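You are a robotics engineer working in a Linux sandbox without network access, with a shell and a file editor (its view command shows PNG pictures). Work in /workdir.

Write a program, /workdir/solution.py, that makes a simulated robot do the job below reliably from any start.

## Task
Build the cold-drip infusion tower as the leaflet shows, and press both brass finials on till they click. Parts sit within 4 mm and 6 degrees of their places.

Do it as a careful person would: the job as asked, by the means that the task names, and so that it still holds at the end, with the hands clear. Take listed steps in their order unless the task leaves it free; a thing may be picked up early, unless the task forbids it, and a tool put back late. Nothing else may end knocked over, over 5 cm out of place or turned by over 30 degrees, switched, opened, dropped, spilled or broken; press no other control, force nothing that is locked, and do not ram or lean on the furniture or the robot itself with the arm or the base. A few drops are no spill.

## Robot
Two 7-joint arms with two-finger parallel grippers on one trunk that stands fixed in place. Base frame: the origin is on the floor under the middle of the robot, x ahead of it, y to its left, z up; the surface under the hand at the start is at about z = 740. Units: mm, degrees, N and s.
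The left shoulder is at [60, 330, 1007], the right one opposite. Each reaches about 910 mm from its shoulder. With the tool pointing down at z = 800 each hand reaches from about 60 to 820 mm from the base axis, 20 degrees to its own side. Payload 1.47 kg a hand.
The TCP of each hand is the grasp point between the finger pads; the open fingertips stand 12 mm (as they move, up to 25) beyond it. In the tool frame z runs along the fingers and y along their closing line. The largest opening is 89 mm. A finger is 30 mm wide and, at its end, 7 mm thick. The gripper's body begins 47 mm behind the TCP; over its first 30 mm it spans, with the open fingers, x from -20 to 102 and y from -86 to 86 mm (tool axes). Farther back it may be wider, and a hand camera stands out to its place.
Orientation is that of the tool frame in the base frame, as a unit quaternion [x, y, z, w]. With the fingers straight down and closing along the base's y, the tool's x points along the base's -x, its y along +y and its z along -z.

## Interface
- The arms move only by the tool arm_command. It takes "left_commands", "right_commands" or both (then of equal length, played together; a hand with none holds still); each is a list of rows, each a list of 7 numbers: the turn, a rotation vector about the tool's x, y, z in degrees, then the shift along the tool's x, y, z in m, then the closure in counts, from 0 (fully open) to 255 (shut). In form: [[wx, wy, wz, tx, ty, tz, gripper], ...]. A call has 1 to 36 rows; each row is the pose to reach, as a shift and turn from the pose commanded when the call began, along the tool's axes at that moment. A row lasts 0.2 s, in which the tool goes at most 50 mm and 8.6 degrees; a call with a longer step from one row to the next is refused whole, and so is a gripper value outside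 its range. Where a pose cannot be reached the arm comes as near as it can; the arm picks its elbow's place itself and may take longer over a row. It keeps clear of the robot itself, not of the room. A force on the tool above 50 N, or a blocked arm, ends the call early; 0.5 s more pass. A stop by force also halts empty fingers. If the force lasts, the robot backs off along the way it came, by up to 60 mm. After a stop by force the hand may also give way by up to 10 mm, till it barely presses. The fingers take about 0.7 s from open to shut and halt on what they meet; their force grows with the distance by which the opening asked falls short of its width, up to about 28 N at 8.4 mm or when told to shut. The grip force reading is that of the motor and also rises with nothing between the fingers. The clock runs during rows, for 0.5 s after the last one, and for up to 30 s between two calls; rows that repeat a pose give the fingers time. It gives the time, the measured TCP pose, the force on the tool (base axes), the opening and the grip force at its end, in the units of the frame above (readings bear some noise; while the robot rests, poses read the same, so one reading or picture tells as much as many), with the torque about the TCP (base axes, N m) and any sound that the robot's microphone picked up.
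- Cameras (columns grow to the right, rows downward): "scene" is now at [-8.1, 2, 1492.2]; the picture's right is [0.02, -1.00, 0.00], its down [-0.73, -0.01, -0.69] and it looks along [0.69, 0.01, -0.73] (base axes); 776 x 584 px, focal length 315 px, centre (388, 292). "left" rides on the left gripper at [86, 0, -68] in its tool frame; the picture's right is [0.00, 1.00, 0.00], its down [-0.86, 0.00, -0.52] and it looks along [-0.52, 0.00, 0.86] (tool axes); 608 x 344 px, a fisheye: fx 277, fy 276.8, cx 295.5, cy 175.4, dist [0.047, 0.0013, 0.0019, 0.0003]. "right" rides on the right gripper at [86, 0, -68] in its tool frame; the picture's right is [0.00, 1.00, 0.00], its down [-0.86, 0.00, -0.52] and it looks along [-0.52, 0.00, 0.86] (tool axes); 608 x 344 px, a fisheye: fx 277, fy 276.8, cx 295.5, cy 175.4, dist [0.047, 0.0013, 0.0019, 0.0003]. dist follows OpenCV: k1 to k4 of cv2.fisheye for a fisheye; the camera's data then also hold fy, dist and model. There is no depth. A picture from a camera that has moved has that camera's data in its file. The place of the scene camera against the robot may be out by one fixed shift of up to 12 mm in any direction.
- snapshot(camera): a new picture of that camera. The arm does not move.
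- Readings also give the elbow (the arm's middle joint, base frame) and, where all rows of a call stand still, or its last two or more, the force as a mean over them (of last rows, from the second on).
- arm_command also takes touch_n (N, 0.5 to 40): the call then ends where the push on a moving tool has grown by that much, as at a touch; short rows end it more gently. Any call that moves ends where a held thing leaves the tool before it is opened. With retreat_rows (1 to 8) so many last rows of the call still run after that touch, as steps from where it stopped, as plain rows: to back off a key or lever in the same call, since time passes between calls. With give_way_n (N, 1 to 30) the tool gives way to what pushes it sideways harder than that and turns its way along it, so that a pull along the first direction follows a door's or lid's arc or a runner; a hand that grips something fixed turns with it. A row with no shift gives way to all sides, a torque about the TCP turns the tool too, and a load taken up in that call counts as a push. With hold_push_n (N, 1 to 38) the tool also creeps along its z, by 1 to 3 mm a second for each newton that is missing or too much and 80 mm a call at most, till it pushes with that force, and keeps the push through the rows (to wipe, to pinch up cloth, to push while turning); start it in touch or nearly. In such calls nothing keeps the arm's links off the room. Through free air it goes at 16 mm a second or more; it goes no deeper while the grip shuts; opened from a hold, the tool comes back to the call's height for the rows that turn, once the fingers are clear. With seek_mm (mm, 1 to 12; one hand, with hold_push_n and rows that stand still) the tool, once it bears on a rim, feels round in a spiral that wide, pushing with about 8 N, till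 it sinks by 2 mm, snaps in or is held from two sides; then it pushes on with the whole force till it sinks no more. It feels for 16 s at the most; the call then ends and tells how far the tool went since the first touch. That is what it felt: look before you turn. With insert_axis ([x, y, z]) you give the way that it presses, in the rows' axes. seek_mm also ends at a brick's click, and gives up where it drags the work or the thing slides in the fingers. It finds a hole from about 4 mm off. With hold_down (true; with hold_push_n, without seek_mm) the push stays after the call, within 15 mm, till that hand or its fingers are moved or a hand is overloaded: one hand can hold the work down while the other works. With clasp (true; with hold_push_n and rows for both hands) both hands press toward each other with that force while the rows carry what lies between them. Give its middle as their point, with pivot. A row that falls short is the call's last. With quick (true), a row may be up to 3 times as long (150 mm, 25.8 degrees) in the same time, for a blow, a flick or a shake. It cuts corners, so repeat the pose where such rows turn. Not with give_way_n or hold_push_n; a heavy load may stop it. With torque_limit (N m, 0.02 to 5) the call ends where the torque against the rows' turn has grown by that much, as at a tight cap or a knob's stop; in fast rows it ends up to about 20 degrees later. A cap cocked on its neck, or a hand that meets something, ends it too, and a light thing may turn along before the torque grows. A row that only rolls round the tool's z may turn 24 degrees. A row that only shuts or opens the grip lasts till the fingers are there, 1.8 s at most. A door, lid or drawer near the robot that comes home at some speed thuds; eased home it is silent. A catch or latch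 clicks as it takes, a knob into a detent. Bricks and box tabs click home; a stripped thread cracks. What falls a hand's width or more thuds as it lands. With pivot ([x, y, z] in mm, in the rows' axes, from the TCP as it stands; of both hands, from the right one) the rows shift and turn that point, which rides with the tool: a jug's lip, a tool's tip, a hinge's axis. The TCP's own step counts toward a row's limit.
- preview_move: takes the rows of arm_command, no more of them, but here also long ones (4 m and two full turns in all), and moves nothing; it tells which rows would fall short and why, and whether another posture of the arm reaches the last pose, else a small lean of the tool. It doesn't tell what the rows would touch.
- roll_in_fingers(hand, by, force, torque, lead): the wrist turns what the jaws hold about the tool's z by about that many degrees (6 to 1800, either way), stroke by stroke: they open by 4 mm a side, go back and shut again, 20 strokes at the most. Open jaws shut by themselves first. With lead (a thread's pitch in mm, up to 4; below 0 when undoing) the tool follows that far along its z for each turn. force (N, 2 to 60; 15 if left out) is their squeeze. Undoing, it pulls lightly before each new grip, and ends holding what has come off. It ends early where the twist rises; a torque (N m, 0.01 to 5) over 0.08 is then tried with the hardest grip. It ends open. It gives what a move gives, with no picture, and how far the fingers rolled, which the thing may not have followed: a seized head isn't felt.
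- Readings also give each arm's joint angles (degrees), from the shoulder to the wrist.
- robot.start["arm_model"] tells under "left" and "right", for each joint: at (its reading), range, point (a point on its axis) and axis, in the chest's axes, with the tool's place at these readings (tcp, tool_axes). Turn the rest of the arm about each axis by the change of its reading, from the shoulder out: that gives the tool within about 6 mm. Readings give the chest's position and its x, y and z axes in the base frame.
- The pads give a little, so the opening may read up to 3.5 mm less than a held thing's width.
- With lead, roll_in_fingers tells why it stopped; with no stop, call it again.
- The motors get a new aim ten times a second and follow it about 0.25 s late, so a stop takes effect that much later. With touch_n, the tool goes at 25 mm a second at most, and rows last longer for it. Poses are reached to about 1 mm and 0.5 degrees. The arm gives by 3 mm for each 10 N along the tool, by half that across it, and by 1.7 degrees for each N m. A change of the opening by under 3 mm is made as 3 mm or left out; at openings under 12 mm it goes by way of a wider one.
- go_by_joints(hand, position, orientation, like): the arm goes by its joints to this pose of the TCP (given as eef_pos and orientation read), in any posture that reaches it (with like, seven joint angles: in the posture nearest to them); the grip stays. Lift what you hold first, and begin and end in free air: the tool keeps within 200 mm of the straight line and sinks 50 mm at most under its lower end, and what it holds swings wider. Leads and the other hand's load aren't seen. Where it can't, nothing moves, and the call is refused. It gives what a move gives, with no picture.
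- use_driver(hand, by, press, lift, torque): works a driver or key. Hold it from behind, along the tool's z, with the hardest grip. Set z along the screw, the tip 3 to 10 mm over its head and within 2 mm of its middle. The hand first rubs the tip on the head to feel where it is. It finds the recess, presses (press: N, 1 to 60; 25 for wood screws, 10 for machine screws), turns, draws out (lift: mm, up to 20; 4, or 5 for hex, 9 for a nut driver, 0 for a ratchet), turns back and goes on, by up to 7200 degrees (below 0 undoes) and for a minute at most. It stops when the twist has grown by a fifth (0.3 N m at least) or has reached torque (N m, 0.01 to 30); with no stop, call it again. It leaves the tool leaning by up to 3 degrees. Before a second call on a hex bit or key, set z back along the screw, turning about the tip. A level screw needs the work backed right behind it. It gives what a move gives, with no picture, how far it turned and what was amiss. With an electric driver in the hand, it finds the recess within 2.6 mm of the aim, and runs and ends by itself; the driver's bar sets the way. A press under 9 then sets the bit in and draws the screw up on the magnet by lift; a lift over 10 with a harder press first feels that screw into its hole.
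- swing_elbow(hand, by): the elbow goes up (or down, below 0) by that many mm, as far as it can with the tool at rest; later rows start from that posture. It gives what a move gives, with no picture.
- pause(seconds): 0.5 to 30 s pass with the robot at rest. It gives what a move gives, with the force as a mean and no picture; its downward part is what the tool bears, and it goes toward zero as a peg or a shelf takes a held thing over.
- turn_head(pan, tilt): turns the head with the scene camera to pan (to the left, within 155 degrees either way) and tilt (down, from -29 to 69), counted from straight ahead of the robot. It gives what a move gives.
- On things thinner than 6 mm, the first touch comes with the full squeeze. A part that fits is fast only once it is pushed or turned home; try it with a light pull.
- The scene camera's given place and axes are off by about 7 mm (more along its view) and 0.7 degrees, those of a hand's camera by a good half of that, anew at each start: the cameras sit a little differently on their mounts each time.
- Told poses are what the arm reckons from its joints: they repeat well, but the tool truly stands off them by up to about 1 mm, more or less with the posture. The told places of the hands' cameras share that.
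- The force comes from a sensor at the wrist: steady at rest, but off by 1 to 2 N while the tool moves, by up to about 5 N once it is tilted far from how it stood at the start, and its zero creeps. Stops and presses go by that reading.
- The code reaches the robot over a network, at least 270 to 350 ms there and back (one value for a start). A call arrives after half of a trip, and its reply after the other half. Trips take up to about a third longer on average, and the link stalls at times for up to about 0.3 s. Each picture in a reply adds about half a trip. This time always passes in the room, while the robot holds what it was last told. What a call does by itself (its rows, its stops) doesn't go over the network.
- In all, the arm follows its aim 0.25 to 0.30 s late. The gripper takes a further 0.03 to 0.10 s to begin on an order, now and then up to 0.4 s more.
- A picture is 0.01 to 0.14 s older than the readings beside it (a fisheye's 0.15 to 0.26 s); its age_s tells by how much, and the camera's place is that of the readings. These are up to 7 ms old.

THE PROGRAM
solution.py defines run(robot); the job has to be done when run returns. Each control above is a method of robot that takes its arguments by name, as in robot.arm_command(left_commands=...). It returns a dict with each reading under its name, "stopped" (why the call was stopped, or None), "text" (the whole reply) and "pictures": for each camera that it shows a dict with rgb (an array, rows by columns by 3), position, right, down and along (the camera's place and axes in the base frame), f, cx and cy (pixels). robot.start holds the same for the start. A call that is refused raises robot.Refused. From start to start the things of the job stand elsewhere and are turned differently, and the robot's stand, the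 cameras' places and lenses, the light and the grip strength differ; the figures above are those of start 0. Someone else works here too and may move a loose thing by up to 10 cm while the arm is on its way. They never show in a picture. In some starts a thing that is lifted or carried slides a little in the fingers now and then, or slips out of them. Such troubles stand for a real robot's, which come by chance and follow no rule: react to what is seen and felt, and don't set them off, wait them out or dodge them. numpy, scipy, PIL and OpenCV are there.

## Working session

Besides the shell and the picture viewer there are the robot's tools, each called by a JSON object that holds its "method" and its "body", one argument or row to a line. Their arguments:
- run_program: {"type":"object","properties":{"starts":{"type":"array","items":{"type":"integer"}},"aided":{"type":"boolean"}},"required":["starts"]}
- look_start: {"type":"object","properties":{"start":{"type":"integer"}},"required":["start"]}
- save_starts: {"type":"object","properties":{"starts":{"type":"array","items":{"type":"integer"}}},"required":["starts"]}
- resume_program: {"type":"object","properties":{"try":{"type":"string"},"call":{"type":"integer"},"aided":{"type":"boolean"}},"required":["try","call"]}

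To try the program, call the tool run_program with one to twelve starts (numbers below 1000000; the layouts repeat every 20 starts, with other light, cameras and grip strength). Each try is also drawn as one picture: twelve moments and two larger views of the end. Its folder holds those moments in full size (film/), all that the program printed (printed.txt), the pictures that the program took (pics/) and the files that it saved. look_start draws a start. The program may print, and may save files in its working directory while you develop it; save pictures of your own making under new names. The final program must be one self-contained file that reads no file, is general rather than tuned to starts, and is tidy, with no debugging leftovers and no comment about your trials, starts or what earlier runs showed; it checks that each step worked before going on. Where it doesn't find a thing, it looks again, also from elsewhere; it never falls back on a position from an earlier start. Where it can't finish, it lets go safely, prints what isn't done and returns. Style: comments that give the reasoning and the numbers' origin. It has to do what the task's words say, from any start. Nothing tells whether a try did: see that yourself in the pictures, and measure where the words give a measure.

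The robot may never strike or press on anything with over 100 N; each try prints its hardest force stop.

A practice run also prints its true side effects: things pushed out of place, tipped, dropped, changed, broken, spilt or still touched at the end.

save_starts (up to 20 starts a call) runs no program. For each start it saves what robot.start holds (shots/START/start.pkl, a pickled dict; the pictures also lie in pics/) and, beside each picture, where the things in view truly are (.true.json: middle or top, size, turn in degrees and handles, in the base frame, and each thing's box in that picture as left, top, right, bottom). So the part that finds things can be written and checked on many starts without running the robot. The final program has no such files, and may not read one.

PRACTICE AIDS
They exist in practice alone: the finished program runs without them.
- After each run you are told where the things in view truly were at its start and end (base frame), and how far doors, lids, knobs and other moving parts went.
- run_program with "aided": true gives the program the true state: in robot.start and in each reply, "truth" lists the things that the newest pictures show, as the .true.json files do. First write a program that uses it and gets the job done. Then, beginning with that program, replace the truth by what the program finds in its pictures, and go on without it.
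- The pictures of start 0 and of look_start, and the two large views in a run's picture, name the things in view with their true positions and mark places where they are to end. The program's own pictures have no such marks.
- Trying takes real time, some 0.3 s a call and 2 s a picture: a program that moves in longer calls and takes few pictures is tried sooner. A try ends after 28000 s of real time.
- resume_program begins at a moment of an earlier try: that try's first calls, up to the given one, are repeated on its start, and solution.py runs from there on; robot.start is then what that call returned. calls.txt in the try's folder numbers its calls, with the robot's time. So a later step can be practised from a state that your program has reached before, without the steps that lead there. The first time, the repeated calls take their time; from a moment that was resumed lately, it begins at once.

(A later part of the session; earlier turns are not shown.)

{"method": "run_program", "body": {
  "starts": [100,101,102,103,105,110,112,113,115,116,118,135],
  "aided": true
}}

```text
start 100: the program ran to its end; ended at 577 s after 280 calls; force stops 0; side effects: none; picture: runs/025_start100/film.png
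truly, at the start (base frame, mm): tower base middle [564.0, -40.0, 753.0], turned -88.0 degrees; long post middle [679.0, 236.0, 832.0], turned -83.0 degrees; short post middle [690.0, 136.0, 801.0], turned -83.0 degrees; ring shelf middle [425.0, 235.0, 746.0], turned -80.0 degrees; long post middle [684.0, 186.0, 832.0], turned -83.0 degrees; short post middle [696.0, 87.0, 801.0], turned -83.0 degrees; ring shelf middle [568.0, 363.0, 746.0], turned -77.0 degrees; infusion chamber middle [685.0, -230.0, 808.0], turned -91.0 degrees; steel filter middle [581.0, -188.0, 783.0], turned -160.0 degrees; drip reservoir middle [706.0, -7.0, 784.0], turned -15.0 degrees; wooden lid middle [560.0, -276.0, 753.0], turned 81.0 degrees; catch flask middle [453.0, -246.0, 773.0], turned -146.0 degrees; brass finial middle [406.0, -27.0, 751.0], turned -162.0 degrees; brass finial middle [559.0, 136.0, 751.0], turned 170.0 degrees; glassware holder middle [684.0, -275.0, 757.0], turned -91.0 degrees; post holder middle [687.0, 161.0, 753.0], turned -83.0 degrees
truly, at the end (base frame, mm): tower base middle [564.0, -40.0, 753.0], turned -88.0 degrees; long post middle [566.0, -104.0, 832.0], turned -112.0 degrees; short post middle [566.0, -103.0, 947.0], turned -51.0 degrees; ring shelf middle [564.0, -40.0, 894.0], turned -88.0 degrees; long post middle [562.0, 24.0, 832.0], turned -51.0 degrees; short post middle [562.0, 24.0, 947.0], turned -41.0 degrees; ring shelf middle [565.0, -40.0, 978.0], turned -88.0 degrees; infusion chamber middle [565.0, -40.0, 876.0], turned -74.0 degrees; steel filter middle [565.0, -39.0, 889.0], turned 172.0 degrees; drip reservoir middle [565.0, -39.0, 981.0], turned 33.0 degrees; wooden lid middle [566.0, -40.0, 1032.0], turned 102.0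 degrees; catch flask middle [563.0, -40.0, 790.0], turned -115.0 degrees; brass finial middle [566.0, -103.0, 1001.0], turned -163.0 degrees; brass finial middle [562.0, 24.0, 1001.0], turned -28.0 degrees
The tower is built.
calls 280 cpu 88

start 101: the program ran to its end; ended at 660 s after 299 calls; force stops 0; side effects: none; picture: runs/025_start101/film.png
truly, at the start (base frame, mm): tower base middle [577.0, -6.0, 753.0], turned -85.0 degrees; long post middle [678.0, 357.0, 832.0], turned -91.0 degrees; short post middle [676.0, 257.0, 801.0], turned -91.0 degrees; ring shelf middle [420.0, 287.0, 746.0], turned 93.0 degrees; long post middle [677.0, 307.0, 832.0], turned -91.0 degrees; short post middle [675.0, 207.0, 801.0], turned -91.0 degrees; ring shelf middle [559.0, 216.0, 746.0], turned -96.0 degrees; infusion chamber middle [653.0, -179.0, 808.0], turned -128.0 degrees; steel filter middle [374.0, 117.0, 783.0], turned -6.0 degrees; drip reservoir middle [778.0, -306.0, 785.0], turned -159.0 degrees; wooden lid middle [427.0, -2.0, 753.0], turned -67.0 degrees; catch flask middle [441.0, -284.0, 773.0], turned 145.0 degrees; brass finial middle [443.0, 110.0, 751.0], turned 0.0 degrees; brass finial middle [682.0, 36.0, 751.0], turned 19.0 degrees; post holder middle [677.0, 282.0, 753.0], turned -91.0 degrees; glassware holder middle [626.0, -215.0, 757.0], turned -128.0 degrees
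truly, at the end (base frame, mm): tower base middle [577.0, -6.0, 753.0], turned -85.0 degrees; long post middle [582.0, -70.0, 832.0], turned -131.0 degrees; short post middle [572.0, 57.0, 947.0], turned -41.0 degrees; ring shelf middle [577.0, -7.0, 978.0], turned 95.0 degrees; long post middle [571.0, 57.0, 832.0], turned -41.0 degrees; short post middle [583.0, -70.0, 947.0], turned -116.0 degrees; ring shelf middle [577.0, -7.0, 894.0], turned -85.0 degrees; infusion chamber middle [578.0, -7.0, 876.0], turned -111.0 degrees; steel filter middle [577.0, -7.0, 889.0], turned -51.0 degrees; drip reservoir middle [577.0, -8.0, 981.0], turned -125.0 degrees; wooden lid middle [578.0, -8.0, 1032.0], turned -133.0 degrees; catch flask middle [577.0, -6.0, 790.0], turned -179.0 degrees; brass finial middle [572.0, 57.0, 1001.0], turned -26.0 degrees; brass finial middle [583.0, -70.0, 1001.0], turned 123.0 degrees
The tower is built.
calls 299 cpu 125

start 102: the program ran to its end; ended at 595 s after 286 calls; force stops 0; side effects: none; picture: runs/025_start102/film.png
truly, at the start (base frame, mm): tower base middle [502.0, -28.0, 753.0], turned 99.0 degrees; long post middle [629.0, 336.0, 832.0], turned -98.0 degrees; short post middle [614.0, 237.0, 801.0], turned -98.0 degrees; ring shelf middle [359.0, 211.0, 746.0], turned -89.0 degrees; long post middle [621.0, 287.0, 832.0], turned -98.0 degrees; short post middle [607.0, 188.0, 801.0], turned -98.0 degrees; ring shelf middle [518.0, 181.0, 746.0], turned -90.0 degrees; infusion chamber middle [618.0, -240.0, 808.0], turned -90.0 degrees; steel filter middle [510.0, -259.0, 783.0], turned 5.0 degrees; drip reservoir middle [728.0, -337.0, 784.0], turned -14.0 degrees; wooden lid middle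 [478.0, -350.0, 753.0], turned 136.0 degrees; catch flask middle [430.0, -226.0, 773.0], turned 84.0 degrees; brass finial middle [375.0, -303.0, 751.0], turned 157.0 degrees; brass finial middle [390.0, 61.0, 751.0], turned -39.0 degrees; glassware holder middle [618.0, -285.0, 757.0], turned -90.0 degrees; post holder middle [618.0, 262.0, 753.0], turned -98.0 degrees
truly, at the end (base frame, mm): tower base middle [502.0, -28.0, 753.0], turned 99.0 degrees; long post middle [492.0, 35.0, 832.0], turned 165.0 degrees; short post middle [513.0, -90.0, 947.0], turned -164.0 degrees; ring shelf middle [503.0, -28.0, 894.0], turned -81.0 degrees; long post middle [513.0, -91.0, 832.0], turned -150.0 degrees; short post middle [492.0, 35.0, 947.0], turned -57.0 degrees; ring shelf middle [503.0, -28.0, 978.0], turned -80.0 degrees; infusion chamber middle [503.0, -28.0, 876.0], turned -66.0 degrees; steel filter middle [503.0, -28.0, 889.0], turned 29.0 degrees; drip reservoir middle [502.0, -28.0, 981.0], turned 43.0 degrees; wooden lid middle [503.0, -28.0, 1032.0], turned 175.0 degrees; catch flask middle [503.0, -28.0, 790.0], turned 64.0 degrees; brass finial middle [513.0, -90.0, 1001.0], turned 132.0 degrees; brass finial middle [492.0, 35.0, 1001.0], turned -38.0 degrees
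The tower is built.
calls 286 cpu 87

start 103: the program ran to its end; ended at 760 s after 348 calls; force stops 0; side effects: none; picture: runs/025_start103/film.png
truly, at the start (base frame, mm): tower base middle [557.0, 48.0, 753.0], turned 179.0 degrees; long post middle [688.0, 309.0, 832.0], turned -98.0 degrees; short post middle [674.0, 210.0, 801.0], turned -98.0 degrees; ring shelf middle [429.0, 329.0, 746.0], turned -93.0 degrees; long post middle [681.0, 259.0, 832.0], turned -98.0 degrees; short post middle [667.0, 160.0, 801.0], turned -98.0 degrees; ring shelf middle [622.0, 447.0, 746.0], turned -55.0 degrees; infusion chamber middle [608.0, -133.0, 808.0], turned -86.0 degrees; steel filter middle [701.0, 66.0, 783.0], turned 77.0 degrees; drip reservoir middle [855.0, -90.0, 784.0], turned -127.0 degrees; wooden lid middle [417.0, -221.0, 753.0], turned 116.0 degrees; catch flask middle [482.0, -119.0, 773.0], turned 161.0 degrees; brass finial middle [401.0, 102.0, 751.0], turned -77.0 degrees; brass finial middle [395.0, -64.0, 751.0], turned -10.0 degrees; glassware holder middle [611.0, -178.0, 757.0], turned -86.0 degrees
truly, at the end (base frame, mm): tower base middle [557.0, 48.0, 753.0], turned 179.0 degrees; long post middle [621.0, 47.0, 832.0], turned 166.0 degrees; short post middle [494.0, 49.0, 948.0], turned -115.0 degrees; ring shelf middle [558.0, 48.0, 978.0], turned 179.0 degrees; long post middle [493.0, 49.0, 833.0], turned -114.0 degrees; short post middle [621.0, 47.0, 947.0], turned -49.0 degrees; ring shelf middle [557.0, 48.0, 894.0], turned 179.0 degrees; infusion chamber middle [557.0, 47.0, 876.0], turned -57.0 degrees; steel filter middle [557.0, 46.0, 889.0], turned 31.0 degrees; drip reservoir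 middle [558.0, 49.0, 981.0], turned 110.0 degrees; wooden lid middle [558.0, 49.0, 1033.0], turned 145.0 degrees; catch flask middle [557.0, 47.0, 790.0], turned -141.0 degrees; brass finial middle [621.0, 47.0, 1001.0], turned -10.0 degrees; brass finial middle [494.0, 49.0, 1001.0], turned 148.0 degrees
Trouble: the drip reservoir has slipped out of the fingers.
The tower is built.
calls 348 cpu 363

start 105: the program ran to its end; ended at 671 s after 313 calls; force stops 0; side effects: none; picture: runs/025_start105/film.png
truly, at the start (base frame, mm): tower base middle [484.0, -26.0, 753.0], turned -91.0 degrees; long post middle [554.0, 266.0, 832.0], turned -101.0 degrees; short post middle [536.0, 168.0, 801.0], turned -101.0 degrees; ring shelf middle [382.0, 268.0, 746.0], turned 116.0 degrees; long post middle [545.0, 217.0, 832.0], turned -101.0 degrees; short post middle [527.0, 119.0, 801.0], turned -101.0 degrees; ring shelf middle [334.0, 10.0, 746.0], turned 85.0 degrees; infusion chamber middle [554.0, -203.0, 808.0], turned -77.0 degrees; steel filter middle [347.0, -139.0, 783.0], turned -41.0 degrees; drip reservoir middle [342.0, -252.0, 784.0], turned -107.0 degrees; wooden lid middle [384.0, -371.0, 753.0], turned -11.0 degrees; catch flask middle [550.0, -435.0, 773.0], turned -158.0 degrees; brass finial middle [462.0, -191.0, 751.0], turned 124.0 degrees; brass finial middle [588.0, -102.0, 751.0], turned -28.0 degrees; glassware holder middle [564.0, -246.0, 757.0], turned -77.0 degrees; post holder middle [540.0, 192.0, 753.0], turned -101.0 degrees
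truly, at the end (base frame, mm): tower base middle [484.0, -26.0, 753.0], turned -91.0 degrees; long post middle [485.0, 38.0, 832.0], turned 168.0 degrees; short post middle [485.0, 38.0, 947.0], turned -119.0 degrees; ring shelf middle [484.0, -26.0, 978.0], turned 89.0 degrees; long post middle [483.0, -90.0, 832.0], turned -120.0 degrees; short post middle [483.0, -89.0, 947.0], turned -146.0 degrees; ring shelf middle [484.0, -25.0, 894.0], turned 89.0 degrees; infusion chamber middle [484.0, -25.0, 876.0], turned -66.0 degrees; steel filter middle [484.0, -25.0, 889.0], turned -13.0 degrees; drip reservoir middle [484.0, -25.0, 981.0], turned -78.0 degrees; wooden lid middle [484.0, -26.0, 1032.0], turned 33.0 degrees; catch flask middle [485.0, -26.0, 790.0], turned -103.0 degrees; brass finial middle [485.0, 38.0, 1001.0], turned 38.0 degrees; brass finial middle [483.0, -89.0, 1001.0], turned 120.0 degrees
The tower is built.
calls 313 cpu 111

start 110: the program ran to its end; ended at 711 s after 318 calls; force stops 0; side effects: none; picture: runs/025_start110/film.png
truly, at the start (base frame, mm): tower base middle [439.0, 17.0, 753.0], turned -85.0 degrees; long post middle [551.0, 360.0, 832.0], turned -85.0 degrees; short post middle [561.0, 261.0, 801.0], turned -85.0 degrees; ring shelf middle [267.0, 330.0, 746.0], turned 115.0 degrees; long post middle [556.0, 311.0, 832.0], turned -85.0 degrees; short post middle [565.0, 211.0, 801.0], turned -85.0 degrees; ring shelf middle [434.0, 430.0, 746.0], turned -111.0 degrees; infusion chamber middle [518.0, -140.0, 808.0], turned -90.0 degrees; steel filter middle [543.0, -347.0, 783.0], turned -101.0 degrees; drip reservoir middle [668.0, -264.0, 785.0], turned 16.0 degrees; wooden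 lid middle [337.0, -214.0, 753.0], turned -93.0 degrees; catch flask middle [299.0, 65.0, 773.0], turned 85.0 degrees; brass finial middle [473.0, 200.0, 751.0], turned -22.0 degrees; brass finial middle [552.0, -2.0, 751.0], turned -87.0 degrees; glassware holder middle [518.0, -185.0, 757.0], turned -90.0 degrees; post holder middle [558.0, 286.0, 753.0], turned -85.0 degrees
truly, at the end (base frame, mm): tower base middle [439.0, 17.0, 753.0], turned -85.0 degrees; long post middle [445.0, -47.0, 832.0], turned -125.0 degrees; short post middle [445.0, -47.0, 947.0], turned -110.0 degrees; ring shelf middle [440.0, 17.0, 894.0], turned 95.0 degrees; long post middle [434.0, 80.0, 832.0], turned -50.0 degrees; short post middle [434.0, 80.0, 947.0], turned -65.0 degrees; ring shelf middle [439.0, 16.0, 978.0], turned 95.0 degrees; infusion chamber middle [439.0, 16.0, 876.0], turned -85.0 degrees; steel filter middle [440.0, 17.0, 889.0], turned -66.0 degrees; drip reservoir middle [439.0, 16.0, 981.0], turned 36.0 degrees; wooden lid middle [439.0, 16.0, 1032.0], turned -58.0 degrees; catch flask middle [439.0, 17.0, 790.0], turned 60.0 degrees; brass finial middle [434.0, 80.0, 1001.0], turned -39.0 degrees; brass finial middle [445.0, -47.0, 1001.0], turned 126.0 degrees
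The tower is built.
calls 318 cpu 116

start 112: the program ran to its end; ended at 704 s after 326 calls; force stops 0; side effects: none; picture: runs/025_start112/film.png
truly, at the start (base frame, mm): tower base middle [403.0, -29.0, 753.0], turned -88.0 degrees; long post middle [534.0, 321.0, 832.0], turned -101.0 degrees; short post middle [514.0, 223.0, 801.0], turned -101.0 degrees; ring shelf middle [290.0, 192.0, 746.0], turned -101.0 degrees; long post middle [524.0, 272.0, 832.0], turned -101.0 degrees; short post middle [505.0, 174.0, 801.0], turned -101.0 degrees; ring shelf middle [413.0, 187.0, 746.0], turned -90.0 degrees; infusion chamber middle [481.0, -249.0, 808.0], turned -84.0 degrees; steel filter middle [273.0, -157.0, 783.0], turned 11.0 degrees; drip reservoir middle [277.0, -384.0, 785.0], turned 107.0 degrees; wooden lid middle [297.0, -251.0, 753.0], turned -109.0 degrees; catch flask middle [261.0, 40.0, 773.0], turned -137.0 degrees; brass finial middle [360.0, -170.0, 751.0], turned 143.0 degrees; brass finial middle [506.0, -30.0, 751.0], turned -143.0 degrees; post holder middle [519.0, 248.0, 753.0], turned -101.0 degrees; glassware holder middle [486.0, -293.0, 757.0], turned -84.0 degrees
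truly, at the end (base frame, mm): tower base middle [403.0, -29.0, 753.0], turned -88.0 degrees; long post middle [401.0, 35.0, 832.0], turned 153.0 degrees; short post middle [406.0, -93.0, 947.0], turned -144.0 degrees; ring shelf middle [404.0, -30.0, 894.0], turned -88.0 degrees; long post middle [406.0, -93.0, 832.0], turned -141.0 degrees; short post middle [401.0, 35.0, 947.0], turned -114.0 degrees; ring shelf middle [404.0, -29.0, 978.0], turned -88.0 degrees; infusion chamber middle [404.0, -30.0, 876.0], turned -68.0 degrees; steel filter middle [405.0, -30.0, 889.0], turned 59.0 degrees; drip reservoir middle [404.0, -28.0, 981.0], turned 171.0 degrees; wooden lid middle [404.0, -29.0, 1032.0], turned -77.0 degrees; catch flask middle [404.0, -29.0, 790.0], turned 165.0 degrees; brass finial middle [406.0, -93.0, 1001.0], turned 95.0 degrees; brass finial middle [401.0, 35.0, 1001.0], turned -57.0 degrees
The tower is built.
calls 326 cpu 122

start 113: the program ran to its end; ended at 644 s after 314 calls; force stops 0; side effects: none; picture: runs/025_start113/film.png
truly, at the start (base frame, mm): tower base middle [618.0, 10.0, 753.0], turned -90.0 degrees; long post middle [748.0, 381.0, 832.0], turned -83.0 degrees; short post middle [760.0, 282.0, 801.0], turned -83.0 degrees; ring shelf middle [474.0, 225.0, 746.0], turned -112.0 degrees; long post middle [754.0, 331.0, 832.0], turned -83.0 degrees; short post middle [766.0, 232.0, 801.0], turned -83.0 degrees; ring shelf middle [625.0, 260.0, 746.0], turned 70.0 degrees; infusion chamber middle [728.0, -222.0, 808.0], turned -78.0 degrees; steel filter middle [581.0, -140.0, 783.0], turned -84.0 degrees; drip reservoir middle [760.0, 14.0, 784.0], turned 63.0 degrees; wooden lid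 middle [485.0, -347.0, 753.0], turned 155.0 degrees; catch flask middle [476.0, -241.0, 773.0], turned 53.0 degrees; brass finial middle [513.0, -106.0, 751.0], turned -130.0 degrees; brass finial middle [713.0, -102.0, 751.0], turned 59.0 degrees; post holder middle [757.0, 306.0, 753.0], turned -83.0 degrees; glassware holder middle [737.0, -266.0, 757.0], turned -78.0 degrees
truly, at the end (base frame, mm): tower base middle [618.0, 10.0, 753.0], turned -90.0 degrees; long post middle [618.0, -54.0, 832.0], turned -128.0 degrees; short post middle [619.0, -54.0, 947.0], turned -116.0 degrees; ring shelf middle [618.0, 10.0, 894.0], turned -90.0 degrees; long post middle [618.0, 74.0, 832.0], turned -52.0 degrees; short post middle [618.0, 74.0, 947.0], turned -53.0 degrees; ring shelf middle [619.0, 10.0, 978.0], turned 90.0 degrees; infusion chamber middle [617.0, 10.0, 876.0], turned -63.0 degrees; steel filter middle [617.0, 10.0, 889.0], turned -74.0 degrees; drip reservoir middle [618.0, 9.0, 981.0], turned 153.0 degrees; wooden lid middle [619.0, 10.0, 1032.0], turned -101.0 degrees; catch flask middle [618.0, 9.0, 790.0], turned 38.0 degrees; brass finial middle [618.0, 74.0, 1001.0], turned 60.0 degrees; brass finial middle [619.0, -54.0, 1001.0], turned -165.0 degrees
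The tower is built.
calls 314 cpu 96

start 115: the program ran to its end; ended at 600 s after 288 calls; force stops 0; side effects: none; picture: runs/025_start115/film.png
truly, at the start (base frame, mm): tower base middle [582.0, -52.0, 753.0], turned 86.0 degrees; long post middle [582.0, 335.0, 832.0], turned -89.0 degrees; short post middle [584.0, 235.0, 801.0], turned -89.0 degrees; ring shelf middle [343.0, 150.0, 746.0], turned -102.0 degrees; long post middle [583.0, 285.0, 832.0], turned -89.0 degrees; short post middle [585.0, 185.0, 801.0], turned -89.0 degrees; ring shelf middle [478.0, 188.0, 746.0], turned -105.0 degrees; infusion chamber middle [574.0, -284.0, 808.0], turned -95.0 degrees; steel filter middle [323.0, -136.0, 783.0], turned -120.0 degrees; drip reservoir middle [563.0, -482.0, 769.0], turned -4.0 degrees; wooden lid middle [347.0, -416.0, 753.0], turned -115.0 degrees; catch flask middle [392.0, -269.0, 773.0], turned -119.0 degrees; brass finial middle [393.0, -104.0, 751.0], turned -172.0 degrees; brass finial middle [443.0, -191.0, 751.0], turned -175.0 degrees; glassware holder middle [570.0, -329.0, 757.0], turned -95.0 degrees; post holder middle [584.0, 260.0, 753.0], turned -89.0 degrees
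truly, at the end (base frame, mm): tower base middle [582.0, -52.0, 753.0], turned 86.0 degrees; long post middle [578.0, -116.0, 832.0], turned -138.0 degrees; short post middle [578.0, -116.0, 947.0], turned -122.0 degrees; ring shelf middle [583.0, -52.0, 894.0], turned -94.0 degrees; long post middle [587.0, 12.0, 832.0], turned -49.0 degrees; short post middle [587.0, 12.0, 947.0], turned -48.0 degrees; ring shelf middle [583.0, -52.0, 978.0], turned -94.0 degrees; infusion chamber middle [584.0, -52.0, 876.0], turned -70.0 degrees; steel filter middle [584.0, -52.0, 889.0], turned -94.0 degrees; drip reservoir middle [583.0, -52.0, 981.0], turned 73.0 degrees; wooden lid middle [584.0, -52.0, 1032.0], turned 66.0 degrees; catch flask middle [583.0, -52.0, 790.0], turned -93.0 degrees; brass finial middle [578.0, -116.0, 1001.0], turned -144.0 degrees; brass finial middle [587.0, 12.0, 1001.0], turned 42.0 degrees
The tower is built.
calls 288 cpu 100

start 116: the program ran to its end; ended at 734 s after 338 calls; force stops 0; side effects: none; picture: runs/025_start116/film.png
truly, at the start (base frame, mm): tower base middle [373.0, -41.0, 753.0], turned 178.0 degrees; long post middle [598.0, 257.0, 832.0], turned -95.0 degrees; short post middle [590.0, 158.0, 801.0], turned -95.0 degrees; ring shelf middle [317.0, 209.0, 746.0], turned -44.0 degrees; long post middle [594.0, 208.0, 832.0], turned -95.0 degrees; short post middle [585.0, 108.0, 801.0], turned -95.0 degrees; ring shelf middle [475.0, 343.0, 746.0], turned -82.0 degrees; infusion chamber middle [583.0, -278.0, 808.0], turned -95.0 degrees; steel filter middle [568.0, -6.0, 783.0], turned 100.0 degrees; drip reservoir middle [560.0, -97.0, 784.0], turned 3.0 degrees; wooden lid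 middle [428.0, -370.0, 753.0], turned -52.0 degrees; catch flask middle [369.0, -257.0, 773.0], turned 147.0 degrees; brass finial middle [406.0, 62.0, 751.0], turned 11.0 degrees; brass finial middle [640.0, -120.0, 751.0], turned -57.0 degrees; glassware holder middle [579.0, -323.0, 757.0], turned -95.0 degrees; infusion tower leaflet middle [799.0, -109.0, 873.0], turned -96.0 degrees
truly, at the end (base frame, mm): tower base middle [373.0, -41.0, 753.0], turned 178.0 degrees; long post middle [309.0, -39.0, 832.0], turned -141.0 degrees; short post middle [437.0, -44.0, 947.0], turned -67.0 degrees; ring shelf middle [373.0, -42.0, 978.0], turned 178.0 degrees; long post middle [437.0, -44.0, 832.0], turned -66.0 degrees; short post middle [309.0, -39.0, 947.0], turned -67.0 degrees; ring shelf middle [372.0, -42.0, 894.0], turned 177.0 degrees; infusion chamber middle [372.0, -42.0, 876.0], turned -52.0 degrees; steel filter middle [373.0, -43.0, 889.0], turned 67.0 degrees; drip reservoir middle [409.0, -218.0, 771.0], turned 77.0 degrees; wooden lid middle [428.0, -370.0, 753.0], turned -52.0 degrees; catch flask middle [373.0, -42.0, 790.0], turned 144.0 degrees; brass finial middle [437.0, -44.0, 1001.0], turned -138.0 degrees; brass finial middle [309.0, -39.0, 1001.0], turned -10.0 degrees; glassware holder middle [579.0, -323.0, 757.0], turned -95.0 degrees; anise extract bottle middle [358.0, -550.0, 784.0], turned -96.0 degrees
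Trouble: the left arm would not move: it found no way there; nothing moved.
Trouble: the left arm would not move: it found no way there; nothing moved.
Trouble: the left arm would not move: it found no way there; nothing moved.
Trouble: the left arm would not move: it found no way there; nothing moved.
Trouble: the left arm would not move: it found no way there; nothing moved.
Trouble: the left arm would not move: it found no way there; nothing moved.
Trouble: the left arm would not move: it found no way there; nothing moved.
Not done: drip reservoir, wooden lid.
calls 338 cpu 243

start 118: the program ran to its end; ended at 654 s after 305 calls; force stops 0; side effects: none; picture: runs/025_start118/film.png
truly, at the start (base frame, mm): tower base middle [562.0, -112.0, 753.0], turned 175.0 degrees; long post middle [707.0, 305.0, 832.0], turned -90.0 degrees; short post middle [708.0, 205.0, 801.0], turned -90.0 degrees; ring shelf middle [476.0, 113.0, 746.0], turned -30.0 degrees; long post middle [707.0, 255.0, 832.0], turned -90.0 degrees; short post middle [708.0, 155.0, 801.0], turned -90.0 degrees; ring shelf middle [600.0, 320.0, 746.0], turned 77.0 degrees; infusion chamber middle [685.0, -238.0, 808.0], turned -92.0 degrees; steel filter middle [708.0, 49.0, 783.0], turned -75.0 degrees; drip reservoir middle [615.0, -412.0, 784.0], turned 170.0 degrees; wooden lid middle [566.0, -263.0, 753.0], turned 119.0 degrees; catch flask middle [440.0, -425.0, 773.0], turned -13.0 degrees; brass finial middle [478.0, -236.0, 751.0], turned -33.0 degrees; brass finial middle [703.0, -146.0, 751.0], turned 55.0 degrees; post holder middle [708.0, 230.0, 753.0], turned -90.0 degrees; anise extract bottle middle [458.0, -550.0, 784.0], turned -96.0 degrees
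truly, at the end (base frame, mm): tower base middle [562.0, -112.0, 753.0], turned 175.0 degrees; long post middle [626.0, -118.0, 832.0], turned -125.0 degrees; short post middle [499.0, -106.0, 947.0], turned -65.0 degrees; ring shelf middle [562.0, -112.0, 894.0], turned -5.0 degrees; long post middle [498.0, -106.0, 832.0], turned -64.0 degrees; short post middle [626.0, -118.0, 947.0], turned -140.0 degrees; ring shelf middle [562.0, -112.0, 978.0], turned -5.0 degrees; infusion chamber middle [563.0, -111.0, 876.0], turned -82.0 degrees; steel filter middle [564.0, -111.0, 889.0], turned -110.0 degrees; drip reservoir middle [562.0, -112.0, 981.0], turned -166.0 degrees; wooden lid middle [562.0, -112.0, 1032.0], turned 128.0 degrees; catch flask middle [562.0, -111.0, 790.0], turned 26.0 degrees; brass finial middle [626.0, -118.0, 1001.0], turned -170.0 degrees; brass finial middle [499.0, -106.0, 1001.0], turned 24.0 degrees
The tower is built.
calls 305 cpu 108

start 135: the program ran to its end; ended at 994 s after 460 calls; force stops 0; side effects: none; picture: runs/025_start135/film.png
truly, at the start (base frame, mm): tower base middle [582.0, -52.0, 753.0], turned 86.0 degrees; long post middle [582.0, 335.0, 832.0], turned -89.0 degrees; short post middle [584.0, 235.0, 801.0], turned -89.0 degrees; ring shelf middle [343.0, 150.0, 746.0], turned -102.0 degrees; long post middle [583.0, 285.0, 832.0], turned -89.0 degrees; short post middle [585.0, 185.0, 801.0], turned -89.0 degrees; ring shelf middle [478.0, 188.0, 746.0], turned -105.0 degrees; infusion chamber middle [574.0, -284.0, 808.0], turned -95.0 degrees; steel filter middle [323.0, -136.0, 783.0], turned -120.0 degrees; drip reservoir middle [563.0, -482.0, 769.0], turned -4.0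 degrees; wooden lid middle [347.0, -416.0, 753.0], turned -115.0 degrees; catch flask middle [392.0, -269.0, 773.0], turned -119.0 degrees; brass finial middle [393.0, -104.0, 751.0], turned -172.0 degrees; brass finial middle [443.0, -191.0, 751.0], turned -175.0 degrees; post holder middle [584.0, 260.0, 753.0], turned -89.0 degrees; glassware holder middle [570.0, -329.0, 757.0], turned -95.0 degrees
truly, at the end (base frame, mm): tower base middle [582.0, -52.0, 753.0], turned 86.0 degrees; long post middle [578.0, -116.0, 832.0], turned -138.0 degrees; short post middle [587.0, 12.0, 947.0], turned -62.0 degrees; ring shelf middle [583.0, -52.0, 978.0], turned -94.0 degrees; long post middle [587.0, 12.0, 832.0], turned -48.0 degrees; short post middle [578.0, -116.0, 947.0], turned -153.0 degrees; ring shelf middle [583.0, -52.0, 894.0], turned -94.0 degrees; infusion chamber middle [584.0, -53.0, 876.0], turned -70.0 degrees; steel filter middle [584.0, -52.0, 889.0], turned -94.0 degrees; drip reservoir middle [584.0, -52.0, 981.0], turned 71.0 degrees; wooden lid middle [584.0, -52.0, 1032.0], turned 61.0 degrees; catch flask middle [583.0, -52.0, 790.0], turned -93.0 degrees; brass finial middle [578.0, -116.0, 1001.0], turned 118.0 degrees; brass finial middle [587.0, 12.0, 1001.0], turned 41.0 degrees
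Trouble: the finial does not seem to sit in its place.
Trouble: the finial does not seem to sit in its place.
Trouble: the finial does not seem to sit in its place.
The tower is built.
calls 460 cpu 237
```

```bash
cd /workdir; grep -n -B32 -m1 "Trouble" runs/025_start116/dev.txt | cut -c1-190; cat cl.py
```

```text
191-PRESS right 16.0 [45  0] [ 38. -19.  10. 116.   3.  82.   2.] call 268
192-   base 0.51 err[0.5 0.1 0. ] lean 0.0/0 dyaw 0.6
193-   on ring shelf 0.76 err[0.9 1.1 0. ] lean 0.0/0 dyaw 0.2
194-   finial 0.61 err[0.7 0.8 0.2] lean 0.0/0
195-   push 0.3 [0. 0. 0.] []
196-   push 6.0 [ 0.3 -0.1 -0.1] []
197-   push 12.4 [ 0.6  1.4 -0.4] []
198-   push 17.8 [ 0.1  0.1 -0.2] []
199-   push 22.5 [ 0.4  0.4 -1.2] ['heard: snap']
200-PICK drip reservoir right 42.0 [30  0] [ 16.  21.  10. 105.  -5.  54.  -2.] call 281
201-    route right 2 short [0.0, 0.0] ends [25. 25.] tried 21
202-   look 0.71 moved [-42.4  65.3   1. ] False err[1.  1.3 1.7] lean 179.9/180
203-SPOT inf 138.33140385927334 [[   1.    -0.2    0.2]
204- [ 357.1 -212.4  759.4]]
205-PICK drip reservoir left 113.0 [330 150] [22. 54. 10. 60. 14. 88. 45.] call 285
206-   look 0.49 moved [ 0.7 -2.4  0.7] False err[ 1.7 -1.1  2.5] lean 179.7/180
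207-   near 0.44 moved [-0.  -0.4 -0. ] err[ 1.7 -1.5  2.5] lean 179.9/180 False
208-   grip 59.5 [ 0.1  0.3  0.1 -0.   0.1 -0.6]
209-   held 0.41 [ 0.5 -0.8 -0.1 -1.4  1.   1.1] before err[1.5 0.2 2.3] lean 179.9/180 after err[ 0.2 -1.2  2. ] lean 179.1/180
210-PLACE 50.0 30 [  69.   40.   10.  109. -105.   70.  147.] call 295
211-    route left 2 short [0.0, 0.0] ends [25. 25.] tried 48
212-   held 0.4 [ 0.2  0.5 -0.  -0.2  1.3 -0.5] before err[-1.8  0.  -1.1] lean 77.1/76 after err[-2.6 -1.2 -1.3] lean 76.6/76
213-   over (0, 0) [ 0.7 -0.3  0.8] 
214-   down -1.8 True [ 1.5 -0.4 -0.4] 59.5 []
215-   put [6.  0.8 1.6] err[-3.  -1.2  0.1] lean 90.2/90
216-PICK drip reservoir right 133.0 [ 0. 85.] [  4.   0.  10. 139.   3.  46.  24.] call 306
217-    route left 3 short [0.0, 0.0, 0.0] ends [25. 25.] tried 47
218-  [refused] go_by_joints it found no way there; nothing moved
219-  [refused] go_by_joints it found no way there; nothing moved
220-  [refused] go_by_joints it found no way there; nothing moved
221-  [refused] go_by_joints it found no way there; nothing moved
222-  [refused] go_by_joints it found no way there; nothing moved
223:Trouble: the left arm would not move: it found no way there; nothing moved.
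import pickle,sys,numpy as np
np.set_printoptions(precision=0,suppress=True,linewidth=220)
d=sys.argv[1]; a,b=int(sys.argv[2]),int(sys.argv[3])
st,calls=pickle.load(open(d+'/log.pkl','rb'))
for i,(n,kw,o) in enumerate(calls,1):
    if not a<=i<=b: continue
    if isinstance(o,str): print(i,n,kw.get('hand'),np.array(kw.get('position',0)),np.array(kw.get('like',0)),o); continue
    if n=='snapshot': print(i,n,kw); continue
    h=kw.get('hand') or ('left' if 'left_commands' in kw else 'right')
    tx=[l for l in o['text'].split('\n') if not l.startswith(('left_', 'right_', 'chest', 'head', 'clock', 'stops so', 'left joints', 'right joints')) and 'changed by as much' not in l]
    print(i,n,h,'t',round(o['clock'],1),'like',np.array(kw.get('like',0)),'->',np.array(o[h+'_eef_pos']),np.array(o[h+'_joint angles']),'w',o[h+'_width'],'F',np.array(o[h+'_force']),tx)
```

```bash
cd /workdir && grep -n -E "finial|Trouble|PRESS|down|short " runs/025_start135/dev.txt | tail -n +16 | grep -v "short post\|route" | cut -c1-170 | head -70; echo; grep -n -B14 -A3 -m1 Trouble runs/025_start103/dev.txt | cut -c1-190;  grep -n -A40 "survey wooden" runs/025_start103/dev.txt | tail -41| cut -c1-190
```

```text
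104:   down -0.4 True [-0.7 -0.2  0.2] 21.6 []
118:   down -0.4 True [-0.7 -0.2  0.4] 21.1 []
132:   down 0.8 True [ 0.1 -0.2  0.7] 75.1 []
134:PICK finial right 123.0 [-0. 90.] [ 10.   2.  10. 141.   1.  37. -76.] call 191
146:   down -2.4 True [ 0.  -0.8  1.3] 22.8 []
147:   set finial 0.73 [-0.7 -0.2  0.  -1.5  0.1 -2.1] err[ 0.9  0.7 -1.6] lean 0.7/0
148:PRESS left 22.0 [330   0] [26. 34. 10. 51. -6. 95.  3.] call 208
151:   finial 0.75 err[-0.1 -0.7  0. ] lean 0.0/0
158:PICK finial right 125.0 [ 0. 90.] [ 24.   1.  10. 142.   1.  37. -64.] call 224
169:   down 5.5 True [ 0.4 -0.1  0.8] 22.8 []
171:   short 5.5
177:   down 5.6 True [ 0.3 -0.3  0.7] 22.8 []
179:   short 5.6
185:   down -3.9 False [0.7 0.2 3.5] 22.8 []
187:   short -3.6
188:   set finial 0.76 [-0.  -1.5  0.   4.1 -1.4 -2.3] err[-0.6 -1.  -1.8] lean 1.5/0
189:Trouble: the finial does not seem to sit in its place.
200:   set finial 0.52 [-0.3 -0.2 -0.1 -0.4 -0.2 -0.8] err[ 0.1 -1.   0.7] lean 0.3/0
201:   set finial 0.5 [ 0.1  0.4  0.1 -0.3  1.   0.1] err[-0.7 -0.4  0.6] lean 0.4/0
203:  survey finial [0.26, 0.26, 0.26] [] err[0.3 1.3 2.3] lean 21.1/0
205:PICK finial right 64.0 [342.   0.] [  5.  -0.  10. 104.  18.  63. -54.] call 287
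207:PICK finial right 80.0 [45  0] [ 18.   6.  10.  95. -12.  71. -82.] call 290
209:PICK finial right 51.0 [315   0] [13. 18. 10. 75. -1. 87.  1.] call 293
211:PICK finial right 109.0 [298. -40.] [14. 14. 10. 82. -3. 83. 21.] call 296
221:   down 1.8 True [0.3 0.3 0.5] 22.3 []
222:   set finial 0.34 [-1.2 -1.7  0.   1.4  1.5 -0.2] err[ 3.6 -6.4  0.3] lean 2.1/48
223:Trouble: the finial does not seem to sit in its place.
233:   set finial 0.51 [-0.3 -0.6  0.3  0.  -0.2 -1.4] err[ 0.4 -1.   0.1] lean 0.6/0
234:   set finial 0.36 [-12.   -0.7   0.    4.1  -1.5  -0.8] err[ 4.2 -4.4 -0.7] lean 12.0/48
236:  survey finial [0.18, 0.17, 0.17] [] err[ 3.7 -5.9  1.4] lean 24.1/48
238:PICK finial right 74.0 [254.   0.] [ 22.  -1.  10. 106. -22.  62.  62.] call 344
240:PICK finial right 93.0 [24. 20.] [ 20.  21.  10.  72. -10.  91. -64.] call 347
250:   down -3.7 False [ 0.6 -0.3  2.4] 21.6 []
252:   short -4.0
253:   set finial 0.3 [ 1.   0.5 -0.   0.4 -1.3 -0.9] err[-12.   -0.4   0.6] lean 1.1/49 (old)
254:Trouble: the finial does not seem to sit in its place.
264:   set finial 0.53 [ 1.2  0.5  0.  -0.2  0.1 -0.3] err[ 0.6 -1.2  1.2] lean 1.3/0
265:   set finial 0.17 [ 4.8  5.3  0.  -2.5  3.4  1.6] err[-14.7  -1.6   2.9] lean 7.2/49 (old)
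267:  survey finial [0.38, 0.17, 0.15] [(64, False), (24, True)] err[-0.  -0.9  0.5] lean 0.0/0
269:PICK finial right 57.0 [270   0] [  4.  19.  10. 116.  -4.  46. 106.] call 395
279:   down -0.2 True [0.5 0.  0.4] 22.8 []
280:   set finial 0.76 [-0.4 -0.4 -0.1 -0.9  0.4 -1.8] err[-1.1 -2.3 -1.3] lean 0.5/0
281:PRESS right 16.0 [30  0] [14. 17. 10. 76. -3. 87. -6.] call 411
284:   finial 0.75 err[-0.5 -2.  -0. ] lean 0.0/0
301:   down -5.0 False [ 0.1 -0.5 -0.8] 51.1 []
303:   short -3.6
316:   down 0.3 True [0.4 0.  0.6] 18.8 []

186-   on ring shelf 0.75 err[-0.2 -0.6 -0. ] lean 0.0/0 dyaw -0.2
187-   finial 0.45 err[ 0.6 -0.1  0.1] lean 0.0/0
188-   push 1.0 [0. 0. 0.] []
189-   push 5.6 [ 0.5 -0.5 -0.1] []
190-   push 10.7 [ 0.3 -0.7 -0.1] []
191-   push 16.3 [ 0.3 -0.4 -0.2] []
192-   push 20.4 [ 0.4 -0.3 -1.3] ['heard: snap']
193-PICK drip reservoir right 165.0 [15 30] [ 11.  55.  10.  61. -14.  35.   9.] call 266
194-   look 0.26 moved [ 2.4  0.5 -0. ] False err[2.4 1.9 0.7] lean 0.0/0
195-   near 0.56 moved [-0.9 -2.3  0. ] err[ 1.5 -0.4  0.8] lean 1.1/0 False
196-   grip 51.6 [ 0.   0.2  0.  -0.3 -0.2 -0.1]
197-   held 0.74 [ 0.7 -0.2  0.2  1.   1.3 -0.8] before err[0.5 0.  0.1] lean 1.1/1 after err[ 1.1 -0.8  1.2] lean 1.5/1
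198-PLACE 38.0 30 [ 26.   0.  10. 109.   5.  41. -10.] call 277
199-    route right 2 short [0.0, 0.0] ends [25.  19.8] tried 15
200:Trouble: the drip reservoir has slipped out of the fingers.
201-  base [np.float64(0.5688775161474382), np.float64(0.5652096886323594)] err[-0.4  0.3 -0. ] lean 0.0/0 dyaw 0.2
202-   base 0.76 err[-0.2 -0.1 -0. ] lean 0.0/0 dyaw 0.2
203-   set long post 0.79 [-0.   0.1 -0.   0.1  0.3  1.3] err[0.  0.3 1.8] lean 0.1/0
39-PICK long post left 38.0 [60  0] [-5. 33. 10. 75. -6. 72. 65.] call 66
40-   look 0.82 moved [ 0.4 -0.4 -0. ] False err[ 0.1 -0.8  0.5] lean 0.1/0
41-   near 0.79 moved [0.1 0.7 0. ] err[ 0.2 -0.1  0.5] lean 0.0/0 False
42-   grip 21.6 [-0.1  0.1  0.3 -1.5  0.2 -0.6]
43-   held 0.82 [ 0.2 -0.1  0.  -0.   0.1 -0.1] before err[-0.2  0.   0.4] lean 0.1/0 after err[-0.4 -0.1  0.5] lean 0.2/0
44-PLACE 16.0 270 [18. 27. 10. 88. -5. 65. -2.] call 75
45-    route left 2 short [0.0, 0.0] ends [25.   6.4] tried 27
46-   held 0.85 [ 0.   0.4  0.  -0.3 -0.1 -0.3] before err[-0.1  0.1 -0.9] lean 0.1/0 after err[ 0.1  0.1 -0.7] lean 0.3/0
47-   base 0.85 err[ 0.3 -0.4 -0. ] lean 0.0/0 dyaw 0.2
48-   on base 0.85 err[ 0.3 -0.4 -0. ] lean 0.0/0 dyaw 0.2
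--
212:  survey wooden lid [0.55, 0.22, 0.19] [(64, False), (24, True)] err[ 0.9 -1.1  0.6] lean 0.1/0
213-  survey drip reservoir [0.16, 0.04, 0.04] [(64, False), (24, True)] err[1.6 2.4 0.3] lean 99.8/97
214-PICK drip reservoir right 122.0 [-0. 75.] [-0. 47. 10. 76. 21. 51. 95.] call 310
215-   look 0.57 moved [-3.3 -3.2  0.8] False err[-1.7 -0.8  1.1] lean 97.0/97
216-   near 0.54 moved [ 0.2 -0.   0. ] err[-1.5 -0.8  1.1] lean 97.1/97 False
217-   grip 52.4 [ 0.1 -0.3 -0.1  0.1  0.9 -0.5]
218-   held 0.61 [ 0.6  1.   0.8 -0.8  2.1  0.8] before err[-1.3 -2.9  1.4] lean 97.1/96 after err[-2.7 -1.5  0.5] lean 96.1/96
219-PLACE 65.0 90 [   6.    9.   10.  110.   82.   66. -117.] call 318
220-  [refused] go_by_joints it found no way there; nothing moved
221-   held 0.58 [ 0.1  0.3  0.1  1.1 -0.7  0.4] before err[ 2.3 -0.1  2.1] lean 0.2/0 after err[1.6 0.8 3. ] lean 0.1/0
222-   base 0.39 err[ 1.5 -1.  -0. ] lean 0.0/0 dyaw 0.2
223-   on ring shelf 0.49 err[1.9 1.5 0.3] lean 0.1/0 dyaw -0.1
224-   over (0, 0) [-0.2  0.4 -0.2] 
225-   down 3.0 True [ 0.3 -0.2  1.3] 52.0 []
226-   set drip reservoir 0.45 [-0.1 -0.1  0.3  0.1  0.7  2.1] err[1.  1.2 2.5] lean 0.1/0
227-PICK wooden lid left 56.0 [300   0] [50. 45. 10. 73. -8. 62.  1.] call 328
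228-   look 0.74 moved [-0.3  0.1 -0. ] False err[ 0.6 -1.   0.6] lean 0.4/0
229-   near 0.63 moved [-0.  -0.6 -0. ] err[ 0.6 -1.6  0.6] lean 0.5/0 False
230-   grip 18.8 [-0.2 -0.2  0.  -0.1 -0.3  0.1]
231-   held 0.64 [ 0.3  0.2 -0.  -0.2  0.2  0.5] before err[ 0.4 -1.3  0.8] lean 0.5/0 after err[ 0.2 -1.2  0.3] lean 0.7/0
232-PLACE 39.0 30 [21. 14. 10. 79. -2. 87. -0.] call 339
233-    route left 2 short [0.0, 0.0] ends [25.  20.8] tried 27
234-   held 0.53 [-0.1  1.7  0.  -0.6 -0.1  0.4] before err[ 0.7 -1.  -0.8] lean 0.2/1 after err[ 0.4 -0.7 -1.1] lean 1.6/1
235-   base 0.8 err[ 0.4 -0.6 -0. ] lean 0.0/0 dyaw 0.2
236-   on drip reservoir 0.67 err[ 0.5 -0.1  0.4] lean 0.1/0
237-   over (0, 0) [ 0.5 -0.3 -0.4] 
238-   down -0.7 True [-0.2 -1.   0.4] 18.8 []
239-   set wooden lid 0.78 [ 0.4 -1.   0.   0.3  0.5 -0.8] err[ 0.7  0.3 -1.1] lean 1.1/0
240-The tower is built.
241-calls 348 cpu 363
```

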